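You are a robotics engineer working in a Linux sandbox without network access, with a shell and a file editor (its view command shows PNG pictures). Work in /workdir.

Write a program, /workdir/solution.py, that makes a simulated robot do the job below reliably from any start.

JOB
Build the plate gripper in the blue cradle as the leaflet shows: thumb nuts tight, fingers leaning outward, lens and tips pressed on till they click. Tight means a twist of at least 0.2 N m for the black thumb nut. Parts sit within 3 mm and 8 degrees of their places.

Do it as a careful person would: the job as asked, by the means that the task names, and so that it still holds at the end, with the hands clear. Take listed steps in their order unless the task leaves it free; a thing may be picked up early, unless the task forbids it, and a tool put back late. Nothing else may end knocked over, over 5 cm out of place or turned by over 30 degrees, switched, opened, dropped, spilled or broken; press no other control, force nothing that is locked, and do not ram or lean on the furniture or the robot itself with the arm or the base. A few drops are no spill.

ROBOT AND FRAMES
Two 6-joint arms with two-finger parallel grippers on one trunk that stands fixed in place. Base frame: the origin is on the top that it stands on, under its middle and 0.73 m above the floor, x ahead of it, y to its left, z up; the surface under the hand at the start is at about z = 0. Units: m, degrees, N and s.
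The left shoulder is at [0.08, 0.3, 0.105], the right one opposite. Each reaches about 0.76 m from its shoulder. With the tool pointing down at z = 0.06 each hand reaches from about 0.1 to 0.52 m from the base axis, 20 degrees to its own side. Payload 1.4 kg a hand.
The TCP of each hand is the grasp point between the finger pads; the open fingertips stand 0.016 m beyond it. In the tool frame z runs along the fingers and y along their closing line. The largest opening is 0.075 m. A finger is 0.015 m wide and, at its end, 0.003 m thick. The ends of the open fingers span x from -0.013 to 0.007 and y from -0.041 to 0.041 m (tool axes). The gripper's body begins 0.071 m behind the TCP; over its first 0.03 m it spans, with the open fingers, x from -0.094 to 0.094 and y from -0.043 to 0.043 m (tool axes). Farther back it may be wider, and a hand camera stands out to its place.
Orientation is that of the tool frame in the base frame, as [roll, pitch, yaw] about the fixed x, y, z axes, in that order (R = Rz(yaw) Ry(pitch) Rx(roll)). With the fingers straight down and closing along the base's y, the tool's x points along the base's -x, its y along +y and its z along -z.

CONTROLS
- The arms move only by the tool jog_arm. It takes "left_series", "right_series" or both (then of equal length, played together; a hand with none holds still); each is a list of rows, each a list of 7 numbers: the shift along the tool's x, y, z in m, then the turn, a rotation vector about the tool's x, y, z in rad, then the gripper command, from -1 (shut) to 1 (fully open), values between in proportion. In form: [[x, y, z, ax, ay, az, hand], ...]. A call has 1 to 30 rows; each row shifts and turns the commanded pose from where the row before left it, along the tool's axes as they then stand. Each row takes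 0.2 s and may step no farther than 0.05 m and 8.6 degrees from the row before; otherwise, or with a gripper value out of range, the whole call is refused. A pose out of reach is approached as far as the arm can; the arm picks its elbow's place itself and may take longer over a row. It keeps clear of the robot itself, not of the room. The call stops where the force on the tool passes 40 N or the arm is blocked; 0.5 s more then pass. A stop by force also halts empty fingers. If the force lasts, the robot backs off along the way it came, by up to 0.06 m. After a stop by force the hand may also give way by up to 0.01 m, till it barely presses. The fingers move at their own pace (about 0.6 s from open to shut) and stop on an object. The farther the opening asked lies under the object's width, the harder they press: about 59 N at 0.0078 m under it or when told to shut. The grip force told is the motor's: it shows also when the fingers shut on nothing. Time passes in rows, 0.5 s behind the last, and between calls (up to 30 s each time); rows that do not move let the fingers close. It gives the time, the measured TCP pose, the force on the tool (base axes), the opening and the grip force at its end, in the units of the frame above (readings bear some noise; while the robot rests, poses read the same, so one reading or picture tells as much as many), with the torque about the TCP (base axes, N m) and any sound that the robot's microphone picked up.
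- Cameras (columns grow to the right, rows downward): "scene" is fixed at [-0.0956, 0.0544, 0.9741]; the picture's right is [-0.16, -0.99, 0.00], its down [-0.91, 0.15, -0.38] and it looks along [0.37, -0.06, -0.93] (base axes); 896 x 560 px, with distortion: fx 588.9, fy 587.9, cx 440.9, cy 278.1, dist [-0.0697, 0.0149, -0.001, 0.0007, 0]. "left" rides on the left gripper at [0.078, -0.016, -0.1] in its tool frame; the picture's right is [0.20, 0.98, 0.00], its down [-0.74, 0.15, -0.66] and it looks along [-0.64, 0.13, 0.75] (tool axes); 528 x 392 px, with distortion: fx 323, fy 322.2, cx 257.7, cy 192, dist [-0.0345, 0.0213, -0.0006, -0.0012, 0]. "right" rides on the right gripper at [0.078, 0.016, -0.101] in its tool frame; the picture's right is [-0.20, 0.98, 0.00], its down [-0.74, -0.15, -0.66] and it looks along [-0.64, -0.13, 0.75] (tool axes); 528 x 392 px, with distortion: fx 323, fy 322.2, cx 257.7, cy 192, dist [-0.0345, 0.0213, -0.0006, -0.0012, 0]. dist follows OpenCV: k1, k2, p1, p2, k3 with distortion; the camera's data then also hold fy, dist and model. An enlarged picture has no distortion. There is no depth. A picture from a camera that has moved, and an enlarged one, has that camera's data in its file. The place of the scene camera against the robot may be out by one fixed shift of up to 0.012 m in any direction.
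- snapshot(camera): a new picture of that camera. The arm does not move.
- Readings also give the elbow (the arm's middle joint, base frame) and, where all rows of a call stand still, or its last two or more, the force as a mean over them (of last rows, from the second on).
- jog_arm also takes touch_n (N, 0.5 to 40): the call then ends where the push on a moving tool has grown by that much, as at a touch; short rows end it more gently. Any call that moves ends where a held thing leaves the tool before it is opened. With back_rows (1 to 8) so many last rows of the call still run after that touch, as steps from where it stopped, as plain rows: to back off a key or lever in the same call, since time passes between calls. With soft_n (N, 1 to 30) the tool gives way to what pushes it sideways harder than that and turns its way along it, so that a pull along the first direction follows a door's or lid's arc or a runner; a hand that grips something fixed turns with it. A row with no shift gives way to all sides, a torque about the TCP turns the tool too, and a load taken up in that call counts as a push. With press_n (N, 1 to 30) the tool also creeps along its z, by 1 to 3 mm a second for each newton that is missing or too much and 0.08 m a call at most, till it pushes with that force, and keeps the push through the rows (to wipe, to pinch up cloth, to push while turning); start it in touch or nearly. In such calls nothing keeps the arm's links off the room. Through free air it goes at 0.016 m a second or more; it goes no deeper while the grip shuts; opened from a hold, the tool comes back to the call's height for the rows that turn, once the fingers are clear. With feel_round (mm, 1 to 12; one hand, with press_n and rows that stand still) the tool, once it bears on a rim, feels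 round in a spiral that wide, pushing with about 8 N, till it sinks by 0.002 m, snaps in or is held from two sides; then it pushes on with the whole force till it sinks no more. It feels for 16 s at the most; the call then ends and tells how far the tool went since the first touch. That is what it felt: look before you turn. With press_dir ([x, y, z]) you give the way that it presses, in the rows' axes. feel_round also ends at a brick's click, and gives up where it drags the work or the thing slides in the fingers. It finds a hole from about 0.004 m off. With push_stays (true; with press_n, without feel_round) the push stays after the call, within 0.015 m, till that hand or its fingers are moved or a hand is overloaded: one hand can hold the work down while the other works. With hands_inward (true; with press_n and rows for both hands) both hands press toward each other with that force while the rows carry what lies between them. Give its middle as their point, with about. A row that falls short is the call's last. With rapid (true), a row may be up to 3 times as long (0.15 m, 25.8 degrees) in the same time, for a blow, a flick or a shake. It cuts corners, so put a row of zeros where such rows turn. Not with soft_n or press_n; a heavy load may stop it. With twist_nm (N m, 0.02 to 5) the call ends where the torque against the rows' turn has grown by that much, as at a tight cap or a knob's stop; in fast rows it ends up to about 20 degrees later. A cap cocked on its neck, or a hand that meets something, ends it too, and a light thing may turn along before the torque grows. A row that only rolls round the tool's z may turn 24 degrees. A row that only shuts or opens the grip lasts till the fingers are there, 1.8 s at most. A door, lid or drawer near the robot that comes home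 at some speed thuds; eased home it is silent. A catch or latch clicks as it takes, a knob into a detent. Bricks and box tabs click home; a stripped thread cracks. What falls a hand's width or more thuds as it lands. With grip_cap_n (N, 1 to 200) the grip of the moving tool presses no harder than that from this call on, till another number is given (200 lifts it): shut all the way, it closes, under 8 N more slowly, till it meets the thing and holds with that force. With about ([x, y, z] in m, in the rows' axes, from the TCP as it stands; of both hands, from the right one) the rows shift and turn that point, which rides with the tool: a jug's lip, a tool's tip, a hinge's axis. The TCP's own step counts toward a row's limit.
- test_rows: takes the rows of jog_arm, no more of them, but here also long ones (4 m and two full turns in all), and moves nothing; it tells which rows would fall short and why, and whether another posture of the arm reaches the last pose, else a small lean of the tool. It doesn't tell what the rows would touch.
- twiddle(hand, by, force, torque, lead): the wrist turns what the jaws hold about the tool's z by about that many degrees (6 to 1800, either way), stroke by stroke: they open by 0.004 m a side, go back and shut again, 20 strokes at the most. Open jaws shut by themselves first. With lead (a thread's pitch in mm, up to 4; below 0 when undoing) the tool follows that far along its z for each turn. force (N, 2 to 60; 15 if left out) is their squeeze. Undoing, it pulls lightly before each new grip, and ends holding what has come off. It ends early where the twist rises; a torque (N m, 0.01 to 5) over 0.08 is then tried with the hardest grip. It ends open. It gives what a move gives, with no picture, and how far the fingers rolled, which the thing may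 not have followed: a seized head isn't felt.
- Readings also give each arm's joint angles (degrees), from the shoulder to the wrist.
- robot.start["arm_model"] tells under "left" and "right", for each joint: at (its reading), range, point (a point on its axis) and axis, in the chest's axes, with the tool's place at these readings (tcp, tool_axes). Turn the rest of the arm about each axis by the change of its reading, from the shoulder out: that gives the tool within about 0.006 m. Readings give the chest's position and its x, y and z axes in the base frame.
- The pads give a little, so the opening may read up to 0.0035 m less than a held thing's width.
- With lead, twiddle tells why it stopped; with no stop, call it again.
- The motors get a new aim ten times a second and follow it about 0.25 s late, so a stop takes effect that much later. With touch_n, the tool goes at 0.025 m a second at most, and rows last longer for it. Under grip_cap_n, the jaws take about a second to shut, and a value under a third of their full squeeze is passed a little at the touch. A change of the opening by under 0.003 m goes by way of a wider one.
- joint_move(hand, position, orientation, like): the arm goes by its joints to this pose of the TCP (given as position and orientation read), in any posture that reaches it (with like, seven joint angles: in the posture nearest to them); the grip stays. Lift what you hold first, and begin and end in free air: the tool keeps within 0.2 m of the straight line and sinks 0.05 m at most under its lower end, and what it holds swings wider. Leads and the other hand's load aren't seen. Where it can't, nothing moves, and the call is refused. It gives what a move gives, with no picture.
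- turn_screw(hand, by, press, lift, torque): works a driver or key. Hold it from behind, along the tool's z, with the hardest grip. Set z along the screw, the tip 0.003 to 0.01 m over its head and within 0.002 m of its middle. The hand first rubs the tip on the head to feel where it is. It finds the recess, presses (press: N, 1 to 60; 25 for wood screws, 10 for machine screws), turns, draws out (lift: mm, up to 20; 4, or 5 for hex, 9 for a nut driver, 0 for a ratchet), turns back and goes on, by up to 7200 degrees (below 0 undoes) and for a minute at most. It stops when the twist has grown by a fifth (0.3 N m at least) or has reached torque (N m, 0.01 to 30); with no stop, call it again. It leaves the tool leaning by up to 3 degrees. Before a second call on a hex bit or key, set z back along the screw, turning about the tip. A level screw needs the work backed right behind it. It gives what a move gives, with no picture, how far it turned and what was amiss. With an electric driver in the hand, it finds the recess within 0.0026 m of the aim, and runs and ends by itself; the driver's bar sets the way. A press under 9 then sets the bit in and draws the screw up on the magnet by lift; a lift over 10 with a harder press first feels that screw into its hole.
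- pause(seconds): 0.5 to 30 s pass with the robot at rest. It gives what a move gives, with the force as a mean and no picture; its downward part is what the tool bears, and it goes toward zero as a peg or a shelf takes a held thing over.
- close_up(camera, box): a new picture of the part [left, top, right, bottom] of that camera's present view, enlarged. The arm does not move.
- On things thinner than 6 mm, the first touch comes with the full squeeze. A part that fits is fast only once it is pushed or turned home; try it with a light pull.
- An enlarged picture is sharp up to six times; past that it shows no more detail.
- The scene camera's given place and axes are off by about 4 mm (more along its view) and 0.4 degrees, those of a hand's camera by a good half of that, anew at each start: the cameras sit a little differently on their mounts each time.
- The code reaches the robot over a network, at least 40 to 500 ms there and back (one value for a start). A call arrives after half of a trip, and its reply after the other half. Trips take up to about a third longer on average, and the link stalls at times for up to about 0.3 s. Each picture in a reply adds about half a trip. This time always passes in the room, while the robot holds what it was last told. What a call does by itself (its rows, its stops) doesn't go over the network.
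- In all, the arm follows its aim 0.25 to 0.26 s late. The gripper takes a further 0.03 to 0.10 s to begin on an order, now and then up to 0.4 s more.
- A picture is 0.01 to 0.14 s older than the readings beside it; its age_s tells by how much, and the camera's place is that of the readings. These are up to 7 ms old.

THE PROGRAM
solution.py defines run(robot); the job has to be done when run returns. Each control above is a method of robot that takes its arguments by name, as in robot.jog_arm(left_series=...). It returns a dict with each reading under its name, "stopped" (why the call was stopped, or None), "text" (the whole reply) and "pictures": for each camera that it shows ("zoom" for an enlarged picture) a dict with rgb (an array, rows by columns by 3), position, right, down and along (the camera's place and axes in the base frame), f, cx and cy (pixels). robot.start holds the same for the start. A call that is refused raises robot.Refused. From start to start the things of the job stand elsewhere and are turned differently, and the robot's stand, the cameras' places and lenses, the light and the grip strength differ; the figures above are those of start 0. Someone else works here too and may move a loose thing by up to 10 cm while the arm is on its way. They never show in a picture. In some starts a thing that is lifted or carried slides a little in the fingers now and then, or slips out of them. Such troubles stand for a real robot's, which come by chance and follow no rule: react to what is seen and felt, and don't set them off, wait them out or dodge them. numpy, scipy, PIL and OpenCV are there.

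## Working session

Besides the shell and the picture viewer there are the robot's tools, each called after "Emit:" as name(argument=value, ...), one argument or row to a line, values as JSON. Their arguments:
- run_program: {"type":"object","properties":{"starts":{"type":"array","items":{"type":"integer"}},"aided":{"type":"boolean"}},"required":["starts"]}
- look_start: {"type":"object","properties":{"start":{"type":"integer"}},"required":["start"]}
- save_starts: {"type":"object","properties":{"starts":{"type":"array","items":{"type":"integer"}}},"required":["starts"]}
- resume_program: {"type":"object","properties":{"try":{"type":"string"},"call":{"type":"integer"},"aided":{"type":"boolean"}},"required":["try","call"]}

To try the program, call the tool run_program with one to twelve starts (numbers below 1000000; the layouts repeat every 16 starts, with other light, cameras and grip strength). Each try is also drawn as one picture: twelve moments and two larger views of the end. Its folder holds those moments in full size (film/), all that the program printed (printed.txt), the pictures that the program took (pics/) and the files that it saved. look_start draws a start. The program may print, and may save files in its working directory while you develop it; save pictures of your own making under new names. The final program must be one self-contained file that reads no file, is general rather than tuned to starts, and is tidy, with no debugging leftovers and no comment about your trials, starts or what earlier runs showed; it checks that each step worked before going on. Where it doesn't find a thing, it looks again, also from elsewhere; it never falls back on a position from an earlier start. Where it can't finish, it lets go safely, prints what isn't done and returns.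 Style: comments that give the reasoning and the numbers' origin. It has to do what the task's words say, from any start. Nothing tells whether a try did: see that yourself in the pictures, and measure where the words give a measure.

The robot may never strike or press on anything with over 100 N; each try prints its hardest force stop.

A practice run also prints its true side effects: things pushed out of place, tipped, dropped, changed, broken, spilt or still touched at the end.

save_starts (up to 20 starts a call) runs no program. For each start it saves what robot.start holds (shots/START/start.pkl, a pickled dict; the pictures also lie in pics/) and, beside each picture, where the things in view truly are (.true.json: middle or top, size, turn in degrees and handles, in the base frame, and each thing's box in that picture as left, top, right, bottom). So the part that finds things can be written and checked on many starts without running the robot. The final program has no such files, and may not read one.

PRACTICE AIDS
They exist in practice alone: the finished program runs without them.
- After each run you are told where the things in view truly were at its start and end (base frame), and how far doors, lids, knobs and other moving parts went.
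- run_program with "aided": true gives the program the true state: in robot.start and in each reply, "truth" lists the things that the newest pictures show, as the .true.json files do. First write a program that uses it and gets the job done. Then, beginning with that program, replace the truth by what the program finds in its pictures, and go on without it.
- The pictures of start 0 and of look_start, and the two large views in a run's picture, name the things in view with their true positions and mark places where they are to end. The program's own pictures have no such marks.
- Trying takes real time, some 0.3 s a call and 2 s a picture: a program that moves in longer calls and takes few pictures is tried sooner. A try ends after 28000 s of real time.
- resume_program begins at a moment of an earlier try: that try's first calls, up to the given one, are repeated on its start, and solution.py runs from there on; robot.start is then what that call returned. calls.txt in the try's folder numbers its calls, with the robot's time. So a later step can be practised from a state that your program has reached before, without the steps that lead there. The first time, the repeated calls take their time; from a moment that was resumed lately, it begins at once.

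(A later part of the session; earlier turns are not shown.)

View /workdir/pics/m0.png

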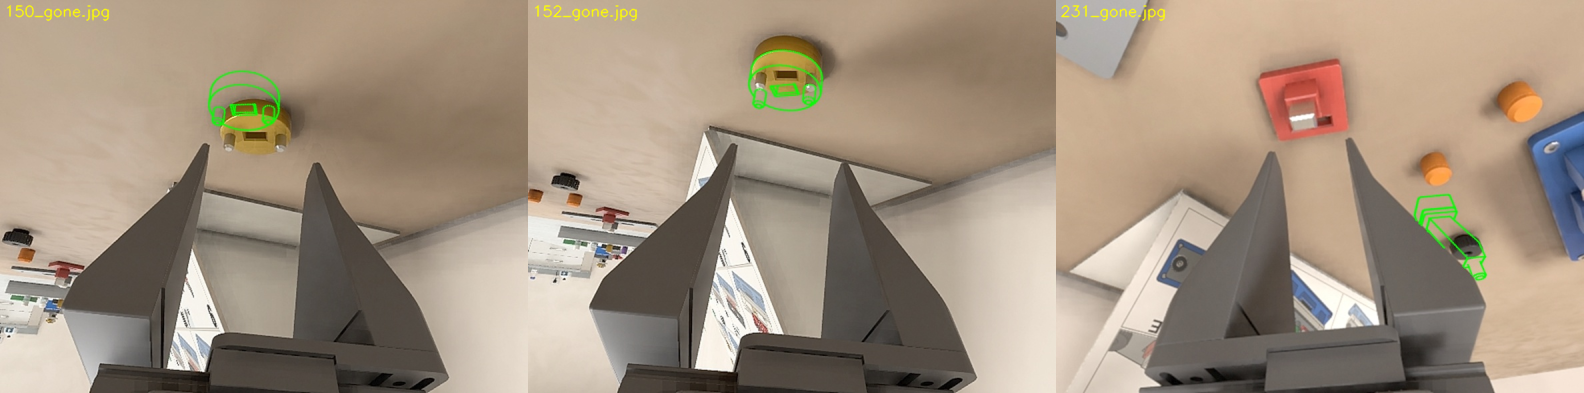

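```bash
cd /workdir; grep -v -E "trim| assembly| load|pressed" runs/029_start6/log.txt | sed -n '/^146/,/^204/p' | cut -c1-120; grep -v -E "trim| assembly| load|pressed" runs/029_start5/log.txt | sed -n '/^144/,/^175/p' | cut -c1-120
```

```text
146 319 locate slider [ 0.62 -4.24  2.44 -0.28  0.68  0.27] 0.77
146 319 plan slider left (0, 8, 180) True 0.05 30.00 23.00
149 322 locate slider [ 0.1  -0.1   0.04 -0.48  0.54  0.02] 0.78
152 330 at grasp [-0.19 -0.56  0.03 -0.39 -0.18 -0.16] [0.4 0.4 0.4]
153 331 gripped 15.10 16.00 60.10
154 331 in hand [-0.89  0.38 -0.23 -0.59  0.69  0.02] 0.80
157 337   below [-0.02 -0.03  0.01 -0.03  0.29  0.05] 0.67
157 337   off [-0.57  2.    2.95  0.69  0.78  0.26]
161 342   below [-0.09 -0.09  0.09 -0.1   0.52  0.02] 0.63
161 342   off [-0.03  0.14  1.62  0.29  0.69 -0.17]
162 344   dipped [ 0.04  0.3   8.    0.49  0.8  -0.13] [-1.5  1.7 -0.1] False
163 346   dipped [ 0.05  0.27  8.02  0.49  0.8  -0.09] [-0.8  0.9  0.4] False
164 347   dipped [ 0.1   0.2   7.92  0.49  0.8  -0.08] [-0.8  1.   0. ] False
166 354   coned [ 5.81  1.6   7.06 -0.12 -1.34 -0.44] [ 0.8 -1.8  1.1] False
169 356   below [ 0.1  -0.03  0.   -0.05 -0.25  0.04] 0.62
169 356   off [ 0.89  1.94 -0.11  0.61  0.15 -0.1 ]
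175 364   below [ 0.07 -0.05  0.04 -0.08 -0.11  0.04] 0.62
175 364   off [ 0.1   0.77 -0.4   0.21  0.33 -0.42]
177 366   below [ 0.03 -0.    0.04 -0.09 -0.09 -0.  ] 0.64
177 366   off [ 0.12  0.21 -0.51  0.14  0.39 -0.68]
178 368   dipped [ 0.45  0.35  7.6   0.13  0.27 -0.7 ] [-1.   2.2 -0.1] False
180 375   coned [ 6.68  1.98  6.87  0.12 -1.73 -0.53] [ 0.9 -0.6  0.7] False
183 377   below [ 0.07 -0.09  0.04 -0.09  0.03  0.08] 0.65
183 377   off [-0.37  1.83 -0.57  0.65  0.51 -0.01]
186 381   below [-0.05 -0.15 -0.02 -0.1   0.54  0.05] 0.63
186 381   off [ 0.05  0.3  -0.04  0.22  0.28  0.48]
187 383   dipped [0.33 0.36 8.4  0.19 0.15 0.5 ] [-1.4  1.7  0.1] False
188 384   dipped [0.34 0.36 8.41 0.19 0.15 0.5 ] [-0.9  0.1  0.7] False
189 386   dipped [0.11 0.09 8.31 0.17 0.26 0.46] [-1.1  1.1  1.3] False
191 393   coned [ 7.91  3.65  7.83  0.03 -1.63 -0.06] [-0.7  0.2  2. ] False
194 394   below [ 0.1  -0.03  0.04 -0.04 -0.18  0.06] 0.62
194 394   off [ 2.8   2.67 -1.89  0.43  0.34  0.7 ]
197 398   below [ 0.08 -0.11  0.03 -0.14  0.03  0.09] 0.65
197 398   off [-0.39 -0.06  1.08 -0.72  0.97  0.23]
198 400   dipped [-0.18  0.03  7.86 -0.63  0.96  0.27] [-0.5  0.1  1.5] False
200 407   coned [-1.41  2.15  0.31  0.08  0.7  -0.47] [0.  0.8 1.1] False
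204 410   inspect [-0.3  -0.05 -0.21  0.22  0.53 -0.23] 0.69 [-0.27 -0.18 -0.45  0.28  0.54 -0.25] 0.68
144 319   inspect [-0.06  0.26 -0.01 -0.07  0.11 -0.01] 0.70 [-0.16  0.18  0.08 -0.11  0.39 -0.01] 0.71
144 319 INSPECTED True
144 319 plan disc left (0, 24, 75) True 2.12 46.00 39.00
148 333 locate disc [ 9.04 -0.69 -2.72 -0.12  0.32 -2.98] 0.72
148 333 plan disc left (0, 24, 75) True 2.17 46.00 39.00
150 340 gone disc [ 0.57  0.12 -0.  ] 0.10 0.40
150 340 plan disc left (0, 32, 75) True 2.99 46.00 39.00
152 346 gone disc [0.58 0.12 0.01] 0.20 0.64
152 346 plan disc left (0, 32, 75) True 2.97 46.00 39.00
155 352 locate disc [-6.47  1.1  -1.83 -0.07  0.08  0.24] 0.71
155 352 plan disc left (0, 24, 75) True 2.19 46.00 39.00
158 357 locate disc [-1.77 -0.76 -0.64  0.04  0.38 -0.  ] 0.73
163 367 at grasp [-0.89  0.47  0.24  0.07  0.08 -0.05] [-1.6  1.1 -0.7]
164 369 gripped 31.00 32.00 55.80
165 369 in hand [-0.12  1.62 -1.01 -0.23  0.72  0.32] 0.66
169 381   below [-0.36  0.02 -0.08 -0.19 -0.46  0.11] 0.51
169 381   off [-0.32 -3.03 11.14 -0.83  0.29 -0.1 ]
173 387   below [0. 0. 0. 0. 0. 0.] 0.00
173 387   off [-2.29  0.12 -2.31 -0.02  0.17 -1.38]
182 399   below [0. 0. 0. 0. 0. 0.] 0.00
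182 399   off [-0.26  0.68 -7.79  0.09  0.2   0.14]
192 414   below [0. 0. 0. 0. 0. 0.] 0.00
192 414   off [ 0.24  1.72 -4.48  0.35 -0.16 -0.19]
194 416   below [0. 0. 0. 0. 0. 0.] 0.00
194 416   off [ 0.    0.22 -0.81 -0.3   0.   -0.33]
195 418   dipped [-0.7   2.29  7.73  0.06  0.13 -0.13] [-1.6  3.7 -2.6] False
197 426   coned [ 0.6   1.2   1.36  0.39  0.15 -0.52] [-2.   4.6 -2.2] False
199 432   pushed [ 0.8   0.57  0.34 -0.27 -0.09  0.41] [ 1.35 -4.34  4.66] False
203 435   inspect [ 0.61  0.05 -0.13  0.19 -0.04  1.09] 0.71 [ 1.15  0.15  0.82  0.35 -2.68 -3.92] 0.34
203 435 INSPECTED True
203 435 plan slider right (1, 8, 270) True 0.18 28.00 21.00
209 455 locate slider [ 0.55  2.    0.59  0.3  -0.07 -0.18] 0.72
211 461 at grasp [ 0.46 -0.24  0.37 -0.43 -0.05 -0.01] [ 0.4  0.4 -0.2]
212 462 gripped 12.90 14.00 55.30
213 462 in hand [-0.07 -0.56  0.16  0.31  0.23  0.34] 0.71
217 471   below [-0.   -0.8   0.02  0.47  0.02  0.32] 0.66
217 471   off [-2.05 -1.61  2.47 -0.79  0.89 -0.37]
220 476   below [-0.01  0.1   0.02  0.27  0.09  0.21] 0.65
220 476   off [-0.04 -0.98 -0.76 -0.6   1.1   0.66]
222 478   below [ 0.02 -0.89 -0.    0.4   0.02  0.29] 0.63
222 478   off [-0.14  0.63 -0.61 -0.51  1.13 -0.27]
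223 480   dipped [-0.5   0.43  4.48 -0.73  1.49 -0.24] [-1.2 -1.6 -0.2] False
225 485   pushed [-0.08  0.75 -0.35 -0.02  0.03  0.42] [ 0.05 -0.16  1.76] False
229 490   inspect [ 0.04  0.04 -0.05  0.1   0.14  0.45] 0.76 [ 0.02  0.04 -0.03  0.11  0.17  0.46] 0.76
229 490 INSPECTED True
229 490 plan slider right (0, 8, 180) True 0.13 30.00 23.00
231 498 gone finger [ 0.39 -0.24 -0.  ] 0.07 0.15
232 498 locate slider [ 1.75 -1.81 -0.09 -0.06  0.27 -0.42] 0.78
237 509 at grasp [-0.64  0.19  0.1  -0.2  -0.05  0.02] [-0.3  0.   0.5]
238 510 gripped 15.10 16.00 56.10
239 510 in hand [-0.22  0.54 -0.05 -0.23  0.35  0.79] 0.71
242 517   below [ 0.02  0.01 -0.01  0.03  0.09 -0.04] 0.70
242 517   off [-2.36 -0.3   0.94 -1.06  1.48 -0.09]
250 528   below [ 0.1  -0.18  0.03 -0.07 -0.15 -0.1 ] 0.67
250 528   off [-0.    0.05 -0.07 -0.98  1.08  1.24]
251 530   dipped [-0.04  0.25  5.57 -1.03  1.35  1.26] [ 0.  -0.7 -0.8] False
253 537   coned [-0.89  0.79 -0.25 -0.14  0.67 -0.39] [-2.  -1.   0.5] False
257 541   inspect [-0.22  0.    0.14  0.24  0.47 -1.  ] 0.70 [-0.23 -0.04  0.23  0.27  0.53 -1.02] 0.71
257 541 INSPECTED True
257 541 plan cover right (0, 8, 150) True 0.04 36.00 29.00
260 550 locate cover [ 1.13 -0.96  0.8  -0.03 -0.27  0.25] 0.72
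263 557 at grasp [-0.06 -0.67  0.28  0.04 -0.14  0.12] [-0.5 -0.2 -1.5]
264 558 gripped 20.80 22.00 55.90
265 558 in hand [ 0.64 -0.1  -0.6  -0.66  0.27 -0.06] 0.68
268 567   aside [-0.18  0.38  0.53  0.17 -0.1  -0.11] 0.59
270 570   below [ 0.07  0.    0.01  0.05  0.67 -0.09] 0.68
270 570   off [-0.32  1.36  9.11  0.12  0.74  3.32]
275 579   below [-0.05 -0.07 -0.01  0.03  0.86 -0.03] 0.66
275 579   off [ 0.13  0.58 -0.74 -0.25  0.18  0.1 ]
276 582   dipped [ 0.02  0.65 12.94 -0.46  0.61  0.08] [-0.3  0.  -1.4] False
278 587   pushed [ 0.9   0.28 -0.23  0.25 -0.19 -0.06] [-0.07  0.52  0.49] False
282 591   inspect [ 0.16 -0.02  0.04  0.   -0.15 -0.1 ] 0.66 [ 0.13 -0.07  0.15 -0.01 -0.21 -0.12] 0.66
282 591 INSPECTED True
282 591 plan nut right (0, 8, 0) True 0.01 39.00 32.00
285 600 locate nut [3.02 1.39 0.07 0.07 0.1  0.  ] 0.60
288 609 at grasp [-0.89 -0.14 -0.47  0.02 -0.01  0.16] [-1.6 -0.5 -0.2]
289 610 gripped 24.10 25.00 55.90
290 610 in hand [-0.25  0.2   0.1   0.16  0.3  -0.49] 0.57
293 616   below [-0.15  0.24  0.02  0.08  0.82  0.17] 0.67
293 616   off [ 0.39 -0.32  0.39 -0.45  0.66  0.  ]
295 619   below [-0.08  0.06  0.   -0.   -0.04  0.25] 0.44
295 619   off [ 0.62  0.7   0.18 -0.24  0.54 -0.97]
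298 622   below [ 0.05  0.2   0.01 -0.03  0.05 -0.25] 0.27
298 622   off [-1.11 -0.11  0.07 -0.22  0.57 -0.77]
300 624   below [-0.08  0.02  0.    0.04 -0.03  0.21] 0.54
300 624   off [ 1.17  0.05 -0.25 -0.28  0.23 -0.11]
303 628   below [-0.1   0.04  0.    0.04 -0.04  0.28] 0.49
303 628   off [ 0.21  0.32  0.08 -0.16  0.39 -0.89]
304 630   dipped [ 0.48  0.08  6.7  -0.55  0.63 -0.98] [ 0.   0.  -1.8] False
305 636   stroke 111.08 [ 0.45 -1.34  3.63] 0.07 24.10
308 643    nut [ 0.28 -0.7  -0.16] 0.52
311 653   stroke 279.52 [-0.05 -0.35  5.63] 0.05 24.50
314 661    nut [ 0.47 -1.01 -0.02] 0.49
318 672   stroke 448.84 [-0.01  0.84  4.9 ] 0.06 24.00
321 680    nut [ 0.01 -0.39  0.04] 0.48
327 694   stroke 611.37 [1.27 0.97 5.11] 0.04 23.80
330 701    nut [ 0.76 -0.53 -0.18] 0.47
332 709   stroke 779.86 [-1.03  0.32  4.01] 0.07 23.90
335 717    nut [ 0.73 -0.51 -0.12] 0.49
338 727   stroke 948.84 [0.42 0.79 3.9 ] 0.03 23.80
341 734    nut [ 0.55  0.13 -0.04] 0.49
345 746   stroke 1118.26 [-0.5   0.02  3.09] 0.05 24.10
348 754    nut [ 0.34 -0.47 -0.09] 0.49
350 762   stroke 1287.52 [-0.26  0.42  2.37] 0.08 24.10
353 769    nut [ 0.51 -0.53 -0.1 ] 0.50
356 779   stroke 1457.34 [0.27 0.25 2.37] 0.06 23.50
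359 786    nut [-0.36  0.17 -0.13] 0.51
362 796   stroke 1626.72 [-0.13  0.51  1.74] 0.04 23.70
365 804    nut [ 0.25 -0.59  0.  ] 0.52
367 812   stroke 1796.51 [0.36 0.83 1.32] 0.05 24.10
370 820    nut [ 0.91 -1.18 -0.06] 0.49
373 829   stroke 1966.76 [0.01 1.16 0.79] 0.07 23.90
376 837    nut [ 0.39 -0.41 -0.09] 0.52
379 846 NEWKEYS {'stopped in row 24 (right hand)': 'the torque grew by the amount asked; the commanded pose is now the m
379 846 STOPPED stopped in row 24 (right hand): the torque grew by the amount asked; the commanded pose is now the measu
380 847    twist 0.14 76.50
381 848    twist 0.38 78.78
382 849    twist 0.44 82.40
383 850    twist 0.48 86.13
387 854   inspect [ 0.49  0.23 -0.01 -0.08 -0.11  0.69] 0.55 [ 0.79 -0.6  -0.95 -0.81  0.93  0.14] 0.59
387 854 INSPECTED True
387 854 plan nut right (0, 8, 0) True 0.22 39.00 32.00
391 864 locate nut [ 6.32 -0.67  1.76  0.22  0.2   0.  ] 0.57
391 864 plan nut right (0, 8, 0) True 0.23 39.00 32.00
394 869 locate nut [-0.49  0.11  0.1   0.19  0.04  0.  ] 0.57
402 885 at grasp [ 0.19  0.83 -0.45 -0.15  0.12 -0.03] [-0.5 -0.8 -0.2]
403 886 gripped 23.90 25.00 56.00
404 886 in hand [ 0.09  0.68 -0.51  0.87 -0.01  0.23] 0.54
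408 894   below [-0.3   0.09 -0.   -0.18  0.9  -0.26] 0.80
408 894   off [ 1.   -0.46  5.82 -0.3   0.58 -0.02]
412 900   below [0. 0. 0. 0. 0. 0.] 0.00
412 900   off [-1.01 -0.03 -0.15 -0.07  0.33 -0.31]
415 904   below [0. 0. 0. 0. 0. 0.] 0.00
415 904   off [ 0.2  -0.22 -0.1  -0.    0.07  0.32]
416 906   dipped [-0.24 -0.23  6.74 -0.13  0.81  0.3 ] [-0.5  0.8 -0.3] False
417 911   stroke 108.65 [-0.95 -1.02  4.08] 0.02 23.90
420 919    nut [-0.72 -1.23  0.02] 0.54
423 928   stroke 274.65 [-1.15  0.74  5.35] 0.05 23.60
427 937    nut [-0.77 -1.2  -0.02] 0.55
430 947   stroke 441.86 [-0.19  0.27  5.32] 0.06 23.80
433 955    nut [-0.56 -1.69 -0.03] 0.50
437 966   stroke 603.07 [-0.4   0.75  4.93] 0.02 24.00
440 974    nut [-0.6  -2.35  0.06] 0.50
443 984   stroke 772.16 [-1.05  1.66  4.17] 0.04 24.20
446 991    nut [-0.64 -1.66 -0.14] 0.49
449 1001   stroke 939.76 [-0.57  0.08  3.57] 0.07 24.00
452 1009    nut [-0.51 -2.02 -0.14] 0.55
455 1018   stroke 1107.72 [ 0.09 -0.21  3.4 ] 0.05 24.50
458 1026    nut [-0.6  -1.99 -0.06] 0.47
460 1034   stroke 1275.18 [0.2  0.03 3.11] 0.06 24.20
463 1042    nut [-0.5  -2.89  0.04] 0.49
466 1051   stroke 1442.67 [0.15 0.56 2.23] 0.08 24.50
469 1059    nut [-0.76 -2.48 -0.06] 0.51
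472 1068   stroke 1609.98 [0.45 0.39 2.07] 0.04 24.20
475 1076    nut [-0.44 -1.83 -0.01] 0.55
478 1086   stroke 1777.07 [0.02 0.29 1.31] 0.01 23.80
481 1094    nut [-0.6  -1.37 -0.05] 0.53
484 1104   stroke 1944.16 [-0.12  0.53  0.94] 0.05 23.90
487 1111    nut [-0.51 -1.53 -0.06] 0.54
489 1119 NEWKEYS {'stopped in row 25 (right hand)': 'the torque grew by the amount asked; the commanded pose is now the 
489 1119 STOPPED stopped in row 25 (right hand): the torque grew by the amount asked; the commanded pose is now the meas
490 1120    twist 0.21 77.08
491 1121    twist 0.32 80.38
492 1122    twist 0.32 83.74
493 1123    twist 0.45 87.49
494 1124    twist 0.45 91.42
495 1125    twist 0.52 95.63
499 1129   inspect [-0.07 -0.15 -0.11 -0.12  0.04 -0.27] 0.57 [-0.17 -0.54 -0.53 -0.39  0.36 -0.25] 0.58
499 1129 INSPECTED True
499 1129 plan lens right (0, 8, 0) True 0.02 36.00 29.00
503 1139 locate lens [ 0.44  0.58  0.43 -0.18  0.26 -0.  ] 0.72
506 1148 at grasp [-0.32 -0.19  0.22 -0.27  0.34  0.43] [ 1.7 -1.4 -0.6]
507 1149 gripped 20.80 22.00 55.70
508 1149 in hand [ 1.01  0.23  0.78 -0.2  -0.29  0.11] 0.63
511 1154   below [-0.15  0.06  0.19 -0.04 -0.05  0.12] 0.61
511 1154   off [-0.49 -0.4   2.94 -0.3   0.75  0.  ]
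514 1159   below [0.09 0.11 0.05 0.03 0.06 0.2 ] 0.55
514 1159   off [0.13 0.1  0.44 0.09 0.44 0.1 ]
515 1162   dipped [ 0.14 -0.1   5.41 -0.23  0.9   0.07] [-0.6  0.2 -0.1] False
516 1168 NEWKEYS {'heard': 'snap'}
516 1168 HEARD snap
517 1169   coned [-0.33 -0.04  0.63 -0.09  0.34 -1.03] [0.3 0.  0.2] True
523 1176   inspect [0.15 0.12 0.05 0.03 0.01 0.39] 0.72 [0.01 0.09 0.29 0.25 0.01 0.43] 0.73
523 1176 INSPECTED True
523 1176 plan finger right (0, 8, 0) True 0.12 38.00 31.00
526 1186 locate finger [ 0.99  0.86 -0.57  0.18 -0.23 -2.14] 0.59
531 1198 at grasp [ 0.79  0.75  0.04 -0.15  0.28 -0.18] [0.2 0.1 0.9]
532 1199 gripped 23.40 24.00 56.10
533 1199 in hand [-0.4   0.06  0.17  0.49  0.47  0.47] 0.59
536 1205   below [ 0.   -0.11  0.01  0.11  0.14 -0.41] 0.46
536 1205   off [-0.09 -0.99  4.44 -0.77  0.75  0.45]
538 1208   below [ 0.09 -0.04  0.    0.04  0.13 -0.26] 0.47
538 1208   off [-0.07 -0.21 -1.13 -0.66  0.76 -0.01]
539 1210   dipped [-0.17 -0.66  9.83 -0.89  0.92  0.08] [-1.9  0.5 -0.7] False
541 1218   coned [-1.03  1.43  1.53 -0.08  1.3  -0.74] [ 0.3 -0.8 -1.1] False
543 1223   pushed [ 0.02  1.54 -1.35  0.29  0.16  0.47] [-0.39  0.3   1.77] False
547 1228   inspect [ 0.14  0.18 -0.    0.22 -0.05  0.13] 0.63 [ 0.13  0.05  0.52  0.67 -0.16 -0.03] 0.63
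547 1228 INSPECTED True
547 1228 plan finger right (0, 8, 180) True 0.13 38.00 31.00
551 1239 locate finger [-2.8   0.67  1.35 -0.29  1.13 -0.92] 0.57
557 1252 at grasp [-0.71  0.   -0.35  0.09  0.24 -0.21] [-0.4 -0.4 -0.1]
558 1254 gripped 23.30 24.00 56.10
559 1254 in hand [ 0.24 -0.5  -0.52 -0.64  0.37 -0.3 ] 0.55
563 1264   below [-0.08 -0.14  0.02  0.05 -0.16  0.3 ] 0.58
563 1264   off [ 0.66 -0.49  5.49 -0.29  0.89 -1.27]
566 1269   below [-0.04 -0.09  0.01  0.05 -0.06  0.21] 0.59
566 1269   off [ 0.5  -0.3   1.41 -0.09  0.93 -0.55]
567 1271   dipped [ 0.29 -0.3   9.15 -0.55  1.92 -0.56] [ 0.4 -0.1 -0.5] False
569 1276   pushed [ 1.29  0.37 -0.54  0.16 -0.4   0.54] [ 0.79  0.27 -0.59] False
573 1281   inspect [ 0.32  0.01  0.04  0.03 -0.41  0.52] 0.68 [ 0.32 -0.14  0.39  0.09 -0.48  0.6 ] 0.68
573 1281 INSPECTED True
573 1281 plan tip right (0, 8, 0) True 0.02 31.00 24.00
576 1293 locate tip [ 1.84  0.88  0.29 -0.07 -0.29  0.  ] 0.69
583 1307 at grasp [-0.31 -0.34 -0.52  0.1   0.18 -0.09] [ 0.3 -0.1  0.5]
584 1308 gripped 15.80 17.00 55.80
585 1308 in hand [ 0.6   0.38 -0.38  0.08  0.46  0.36] 0.62
588 1315   below [-0.13 -0.09 -0.02 -0.01 -0.09 -0.83] 0.62
588 1315   off [ 2.62  1.77  2.48 -0.7   1.02 -0.  ]
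594 1324   below [-0.05 -0.07 -0.04  0.09 -0.22 -0.77] 0.54
594 1324   off [ 0.72  0.51 -0.19 -0.54  0.79 -0.4 ]
603 1337   below [-0.   -0.05 -0.03  0.01 -0.17 -0.68] 0.55
603 1337   off [ 0.62  0.44  0.08 -0.43  0.72  0.03]
605 1340   below [-0.01 -0.06 -0.04 -0.05 -0.11 -0.6 ] 0.55
605 1340   off [ 0.55  0.38  0.15 -0.45  0.72  0.01]
606 1342   dipped [ 1.12  0.39 10.21 -0.69  0.86 -0.05] [-0.4 -0.9 -0.5] False
608 1349   coned [ 1.45  2.63  4.15  0.51  0.22 -1.03] [-0.5  0.   0.6] False
610 1353   snap 11 [ 1.08 -0.68  2.45 -0.16 -0.11  0.33] False
611 1356 HEARD snap
612 1358   snap 17 [ 0.87 -0.88 -1.46 -0.27  0.02  0.33] True
618 1364   inspect [ 0.09 -0.04 -0.21 -0.63 -0.02 -0.14] 0.64 [ 0.28  0.04 -1.93 -5.86  7.17 -0.07] 0.49
618 1364 INSPECTED True
618 1364 plan tip right (0, 8, 0) True 0.01 31.00 24.00
621 1374 locate tip [ 1.48  0.03 -0.02 -0.05 -0.21  0.  ] 0.68
624 1381 at grasp [-0.18 -0.5  -0.73 -0.08  0.1  -0.18] [-0.7  0.3  0.1]
625 1382 gripped 15.60 17.00 56.10
626 1382 in hand [ 0.54  0.33  0.5  -0.08  0.57  0.09] 0.67
629 1388   below [-0.22  0.08  0.08  0.14  0.03  0.6 ] 0.50
629 1388   off [ 0.15  0.35  4.47 -0.31  0.9  -0.14]
631 1391   below [ 0.09  0.04  0.04  0.13  0.04 -0.79] 0.46
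631 1391   off [ 0.17 -0.29 -0.7  -0.49  1.03  0.19]
632 1394   dipped [ 0.48 -0.06  9.29 -0.59  1.44  0.23] [0.3 1.  0.1] False
634 1401   coned [-0.53  1.57  5.34  0.2   0.49 -0.96] [-0.6 -0.5  0.8] False
636 1406   pushed [-0.29 -1.82  4.15  0.02 -0.21  0.27] [0.17 0.23 1.16] False
638 1411   snap 11 [-0.09 -0.34  2.84 -0.3   0.54  0.4 ] False
639 1414 HEARD snap
640 1415   snap 17 [-0.35  1.7  -0.85  0.55  0.18  0.47] True
646 1422   inspect [ 0.09 -0.   -0.1  -0.14 -0.05  0.01] 0.67 [ 0.18  0.01 -0.23 -0.26 -0.06 -0.26] 0.68
646 1422 INSPECTED True
```

```bash
cd /workdir; ls; wc -l src/*.py; cat dev/stub.sh dev/lg.sh dev/sub.py; cat solution.py
```

```text
dev
pics
runs
shots
solution.py
src
start0
   160 src/a_kin.py
   111 src/b_shape.py
   193 src/c_vision.py
    53 src/d_parts.py
   304 src/e_arm.py
    79 src/f_table.py
    96 src/g_kinds.py
   209 src/h_room.py
   214 src/i_survey.py
   106 src/j_plan.py
   199 src/k_hand.py
   280 src/l_build.py
  2004 total
#!/bin/bash
# stub.sh RESUME_PKL|None "stop kinds"
R=$1; [ "$R" != None ] && R="'$(ls /workdir/runs/$1)'"
cat > /workdir/solution.py <<F
import sys; sys.path[:0]=['/workdir/src','/workdir/dev']
from l_build import *
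import hook,time,traceback
RESUME=$R
hook.STOP='$2'.split()
def run(robot):
    r=hook.Proxy(robot); t0=time.time(); c0=time.process_time()
    try:
        if RESUME: job=hook.load(RESUME)
        else:
            job=Builder(r); job.survey(); hook.save(job,'survey')
        job.build()
    except (Exception,SystemExit): log(traceback.format_exc()); print(traceback.format_exc()[-150:])
    import resource; print("MB",resource.getrusage(0).ru_maxrss>>10,"calls",r.n,'sim',r.t,'real',round(time.time()-t0),'cpu',round(time.process_time()-c0))
F
cd /workdir; python -c "import solution"; grep RESUME= solution.py
#!/bin/bash
# lg.sh RUN [extra grep -v patterns]
grep -v -E "trim|below| assembly| load|   nut|stroke|${2:-zzz}" /workdir/runs/$1*/log.txt | cut -c1-170
def sub(f,a,b,n=1):
    f='/workdir/src/'+[x for x in __import__('os').listdir('/workdir/src') if x.startswith(f) and x.endswith('.py')][0] if len(f)==1 else f
    s=open(f).read(); assert s.count(a)>=1,(f,a); open(f,'w').write(s.replace(a,b) if n==0 else s.replace(a,b,n))
import sys; sys.path[:0]=['/workdir/src','/workdir/dev']
from l_build import *
import hook,time,traceback
RESUME=None
hook.STOP='none'.split()
def run(robot):
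    r=hook.Proxy(robot); t0=time.time(); c0=time.process_time()
    try:
        if RESUME: job=hook.load(RESUME)
        else:
            job=Builder(r); job.survey(); hook.save(job,'survey')
        job.build()
    except (Exception,SystemExit): log(traceback.format_exc()); print(traceback.format_exc()[-150:])
    import resource; print("MB",resource.getrusage(0).ru_maxrss>>10,"calls",r.n,'sim',r.t,'real',round(time.time()-t0),'cpu',round(time.process_time()-c0))
```

```bash
cd /workdir; cat src/a_kin.py src/b_shape.py
```

```text
import functools
import itertools
import os

os.environ.setdefault("OPENBLAS_NUM_THREADS", "1")  # all matrices here are small

import cv2
import numpy as np
from scipy.spatial import ConvexHull
from scipy.spatial.transform import Rotation

MM = 1e-3
DEG = np.pi / 180
EX, EY, EZ = np.eye(3)
import hook  # build: skip
from hook import log, show, six  # build: skip


# ----------------------------------------------------------------------------
# Rigid motions (4 x 4 matrices; most helpers take whole stacks of them)
# ----------------------------------------------------------------------------

def unit(v):
    return v / np.maximum(np.linalg.norm(v, axis=-1, keepdims=True), 1e-12)


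def rot(vector):
    return cv2.Rodrigues(np.asarray(vector, float))[0]


def rotvec(R):
    return Rotation.from_matrix(R).as_rotvec()


def spin(axis, angle):
    """Rotation matrices about coordinate axis 0, 1 or 2."""
    R = np.zeros(np.shape(angle) + (3, 3))
    i, j = (axis + 1) % 3, (axis + 2) % 3
    R[..., axis, axis] = 1
    R[..., i, i] = R[..., j, j] = np.cos(angle)
    R[..., j, i] = np.sin(angle)
    R[..., i, j] = -R[..., j, i]
    return R


def pose(R=np.eye(3), p=(0, 0, 0)):
    T = np.zeros(np.broadcast_shapes(np.shape(R)[:-2], np.shape(p)[:-1]) + (4, 4))
    T[..., :3, :3], T[..., :3, 3], T[..., 3, 3] = R, p, 1
    return T


def flat(x, y, yaw, z=0.0):
    return pose(spin(2, yaw), np.stack(np.broadcast_arrays(x, y, z), -1))


def inv(T):
    R = np.swapaxes(T[..., :3, :3], -1, -2)
    return pose(R, -(R @ T[..., :3, 3:])[..., 0])


def move(T, X):
    return X @ np.swapaxes(T[..., :3, :3], -1, -2) + (T[..., None, :3, 3] if T.ndim > 2 else T[:3, 3])


def shifted(T, d):
    return pose(p=d) @ T


def nudge(T, origin, x):
    """T shifted by x[:3] and turned by x[3:] about origin."""
    R = rot(x[3:])
    return pose(R, origin - R @ origin + x[:3]) @ T


def gap(A, B):
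    """Shift and turn that lead from pose A to pose B, in the axes they are given in."""
    return np.r_[B[:3, 3] - A[:3, 3], rotvec(B[:3, :3] @ A[:3, :3].T)]


def blend(A, B, t):
    return nudge(A, A[:3, 3], gap(A, B) * t)


def yaw_of(T):
    return np.arctan2(T[..., 1, 0], T[..., 0, 0])


def level(T, z=0.0):
    return flat(T[0, 3], T[1, 3], yaw_of(T), z)


def wrap(angle):
    return (angle + np.pi) % (2 * np.pi) - np.pi


# ----------------------------------------------------------------------------
# Kinematics. The lengths are those of robot.start["arm_model"]. The joints are
# yaw, three pitches, wrist swing and roll; the TCP lies 44 mm off the roll axis.
# ----------------------------------------------------------------------------

SHOULDER = np.array([0.02, 0.0, 0.105])
UPPER_ARM = np.array([0.0, 0.0, 0.26403])
FOREARM = np.array([-0.060, 0.0, 0.245])
WRIST = np.array([0.0, 0.0, 0.074])
TOOL = np.array([0.044, 0.0, 0.1663])
BASES = {"left": np.array([0.06, 0.3, 0.0]), "right": np.array([0.06, -0.3, 0.0])}
LIMITS = np.array([[-148, 148], [-88, 118], [2, 175], [-88, 88], [-88, 88], [-118, 118]]) * DEG


def chain(base, q):
    """Tool pose, and a point on and the direction of each joint's axis."""
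    q = np.moveaxis(np.asarray(q, float), -1, 0)
    R1 = spin(2, q[0])
    R2, R3, R4 = (R1 @ spin(1, a) for a in np.cumsum(q[1:4], 0))
    R6 = R4 @ spin(0, q[4]) @ spin(2, q[5])
    p2 = base + R1 @ SHOULDER
    p3 = p2 + R2 @ UPPER_ARM
    p4 = p3 + R3 @ FOREARM
    p5 = p4 + R4 @ WRIST
    points = np.stack([base + 0 * p2, p2, p3, p4, p5, p5], -2)
    axes = np.stack([R1[..., 2], R1[..., 1], R1[..., 1], R1[..., 1], R4[..., 0], R6[..., 2]], -2)
    return pose(R6, p5 + R6 @ TOOL), points, axes


def forward(base, q):
    return chain(base, q)[0]


def jacobian(base, q, point):
    _, points, axes = chain(base, q)
    return np.vstack([np.cross(axes, point - points).T, axes.T])


def inverse(base, T):
    """Joint angles for tool poses, elbow up; NaN beyond the stretched arm."""
    R = T[..., :3, :3]
    w = T[..., :3, 3] - R @ TOOL - base
    q1 = np.arctan2(w[..., 1], w[..., 0])
    R = spin(2, -q1) @ R
    pitch = np.arctan2(R[..., 0, 2], R[..., 2, 2]) % (2 * np.pi)
    q5 = -np.arcsin(np.clip(R[..., 1, 2], -1, 1))
    q6 = np.arctan2(R[..., 1, 0], R[..., 1, 1])
    r = np.hypot(w[..., 0], w[..., 1]) - SHOULDER[0] - WRIST[2] * np.sin(pitch)
    z = w[..., 2] - SHOULDER[2] - WRIST[2] * np.cos(pitch)
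    a, b = UPPER_ARM[2], np.linalg.norm(FOREARM)
    c = (r * r + z * z - a * a - b * b) / (2 * a * b)
    bend = np.arccos(np.where(np.abs(c) <= 1, c, np.nan))
    q2 = np.arctan2(r, z) - np.arctan2(b * np.sin(bend), a + b * np.cos(bend))
    q3 = bend - np.arctan2(FOREARM[0], FOREARM[2])
    return np.stack([q1, q2, q3, pitch - q2 - q3, q5, q6], -1)


def read_pose(reply, hand):
    R = Rotation.from_euler("xyz", reply[hand + "_orientation"], degrees=True)
    return pose(R.as_matrix(), reply[hand + "_position"])


def camera_pose(picture):
    u, _, v = np.linalg.svd(np.array([picture[k] for k in ("right", "down", "along")]).T)
    return pose(u @ v, picture["position"])
from a_kin import *  # build: skip


# ----------------------------------------------------------------------------
# Shapes. A shape is a list of lofts: convex cross-sections stacked along z,
# solid (+1) or cut away (-1), with edges rounded by some radius. All in mm.
# ----------------------------------------------------------------------------

def rect(x, y, sx, sy, z, r=0):
    arc = np.arange(5) * 22.5 if r else [0]
    return np.array([[x + a * (sx / 2 - r) + r * np.cos((90 * k + t) * DEG),
                      y + b * (sy / 2 - r) + r * np.sin((90 * k + t) * DEG), z]
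                     for k, (a, b) in enumerate(((1, 1), (-1, 1), (-1, -1), (1, -1))) for t in arc])


def lathe(profile, x=0, y=0, sign=1, rho=0):
    """A round loft from (diameter, height) pairs."""
    n = 32 if max(d for d, _ in profile) > 10.7 else 16
    t = np.arange(n) * 2 * np.pi / n
    circle = np.c_[np.cos(t), np.sin(t), 0 * t] * (1 + (np.pi / n) ** 2 / 3) / 2  # same mean radius
    return [circle * d + [x, y, z] for d, z in profile], sign, rho


def box(x, sx, sy, z0, z1, r=0, chamfer=0, rho=0, y=0):
    top = [rect(x, y, sx - 2 * chamfer, sy - 2 * chamfer, z1, r)] if chamfer else []
    return [rect(x, y, sx, sy, z0, r), rect(x, y, sx, sy, z1 - chamfer, r)] + top, 1, rho


def peg(x, d, z0, z1, chamfer=0, rho=0, y=0):
    top = [(d - 2 * chamfer, z1)] if chamfer else []
    return lathe([(d, z0), (d, z1 - chamfer)] + top, x, y, 1, rho)


def slot(x, sx, sy, z0, z1, chamfer=0):
    return box(x, sx, sy, z0, z1, 0, chamfer)[0][:2] + (
        [rect(x, 0, sx + 2 * chamfer, sy + 2 * chamfer, z1)] if chamfer else []), -1, 0


def bore(x, d, z0, z1, chamfer):
    return lathe([(d, z0), (d, z1 - chamfer), (d + 2 * chamfer, z1)], x, sign=-1)


class Shape:
    """Points along a shape's edges, and the planes that bound its convex pieces."""

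    def __init__(self, lofts, spacing, counts=None):
        edges, planes, signs, self.first, self.solids, self.lofts = [], [], [], [], [], lofts
        for sections, sign, rho in lofts:
            S = np.array(sections) * MM
            after = np.roll(S, -1, 1)
            N = unit(np.cross(after[1:] - S[:-1], S[1:] - after[:-1]))
            up = np.tile(EZ, (S.shape[1], 1))
            radius = np.full(len(up), rho * MM)
            for i in range(len(S)):
                below = sign * (N[i - 1] if i else -up)
                edges.append(np.c_[S[i], after[i], below, sign * N[i] if i < len(N) else up, radius])
            for i, n in enumerate(N):
                edges.append(np.c_[S[i], S[i + 1], sign * np.roll(n, 1, 0), sign * n, radius])
                self.first.append(sum(map(len, planes)))
                signs.append(sign)
                caps = [[0, 0, -1, -S[i, 0, 2]], [0, 0, 1, S[i + 1, 0, 2]]]
                planes.append(np.r_[np.c_[n, (n * S[i]).sum(1)], caps])
                if sign > 0:
                    self.solids.append(np.r_[S[i], S[i + 1]])
        self.planes, self.signs = np.concatenate(planes).astype(np.float32), np.array(signs, np.float32)
        E = np.concatenate(edges)
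        length = np.linalg.norm(E[:, 3:6] - E[:, :3], axis=1) / (spacing * MM)
        self.counts = np.maximum(1, np.round(length)).astype(int) if counts is None else counts
        t = np.concatenate([(np.arange(c) + .5) / c for c in self.counts])
        self.share = np.repeat(length / self.counts, self.counts)
        E = np.repeat(E, self.counts, 0)
        self.P = E[:, :3] + t[:, None] * (E[:, 3:6] - E[:, :3])
        self.D, self.N1, self.N2, self.rho = unit(E[:, 3:6] - E[:, :3]), E[:, 6:9], E[:, 9:12], E[:, 12]
        self.cos = (self.N1 * self.N2).sum(1)
        self.crease = self.cos < .89  # facets of a round face meet at under 27 degrees
        self.corners = np.concatenate(self.solids)
        self.centre = (self.corners.min(0) + self.corners.max(0)) / 2
        self.radius = np.linalg.norm(self.corners - self.centre, axis=1).max()

    def thickness(self, X, eye):
        """How much material lies between the points X and the eye."""
        n, d = self.planes[:, :3], self.planes[:, 3]
        a = X.astype(np.float32) @ n.T - d
        slope = a - (n @ eye.astype(np.float32) - d)
        slope[np.abs(slope) < 1e-9] = 1e-9
        t = a / slope
        enter = np.maximum.reduceat(np.where(slope > 0, t, 0), self.first, 1).clip(0, 1)
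        leave = np.minimum.reduceat(np.where(slope > 0, 1, t), self.first, 1).clip(0, 1)
        return np.maximum(leave - enter, 0) @ self.signs * np.linalg.norm(X - eye, axis=1)

    def hides(self, X, eye):
        ray = unit(X - eye)
        i = np.flatnonzero(np.linalg.norm(np.cross(self.centre - eye, ray), axis=1) < self.radius)
        hidden = np.zeros(len(X), bool)
        if len(i):
            hidden[i] = self.thickness(X[i], eye) > .3 * MM
        return hidden

    def visible(self, eye):
        """The edge points seen from the eye, and which of them are on an outline."""
        front1, front2 = ((N * (eye - self.P)).sum(1) > 0 for N in (self.N1, self.N2))
        i = np.flatnonzero(np.where(self.crease, front1 | front2, front1 ^ front2))
        i = i[self.thickness(self.P[i] + unit(self.N1[i] + self.N2[i]) * .1 * MM, eye) < .15 * MM]
        return i, (front1 ^ front2)[i]

    def points(self, eye, i):
        """Where those edge points show, given the rounding of the edges."""
        v, N1, N2 = unit(eye - self.P[i]), self.N1[i], self.N2[i]
        f1, f2 = (N1 * v).sum(1)[:, None], (N2 * v).sum(1)[:, None]
        n = np.where(f1 * f2 < 0, np.abs(f2) * N1 + np.abs(f1) * N2, N1 + N2)
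        return self.P[i] + self.rho[i, None] * (unit(n) - (N1 + N2) / np.maximum(1 + self.cos[i, None], .3))
```

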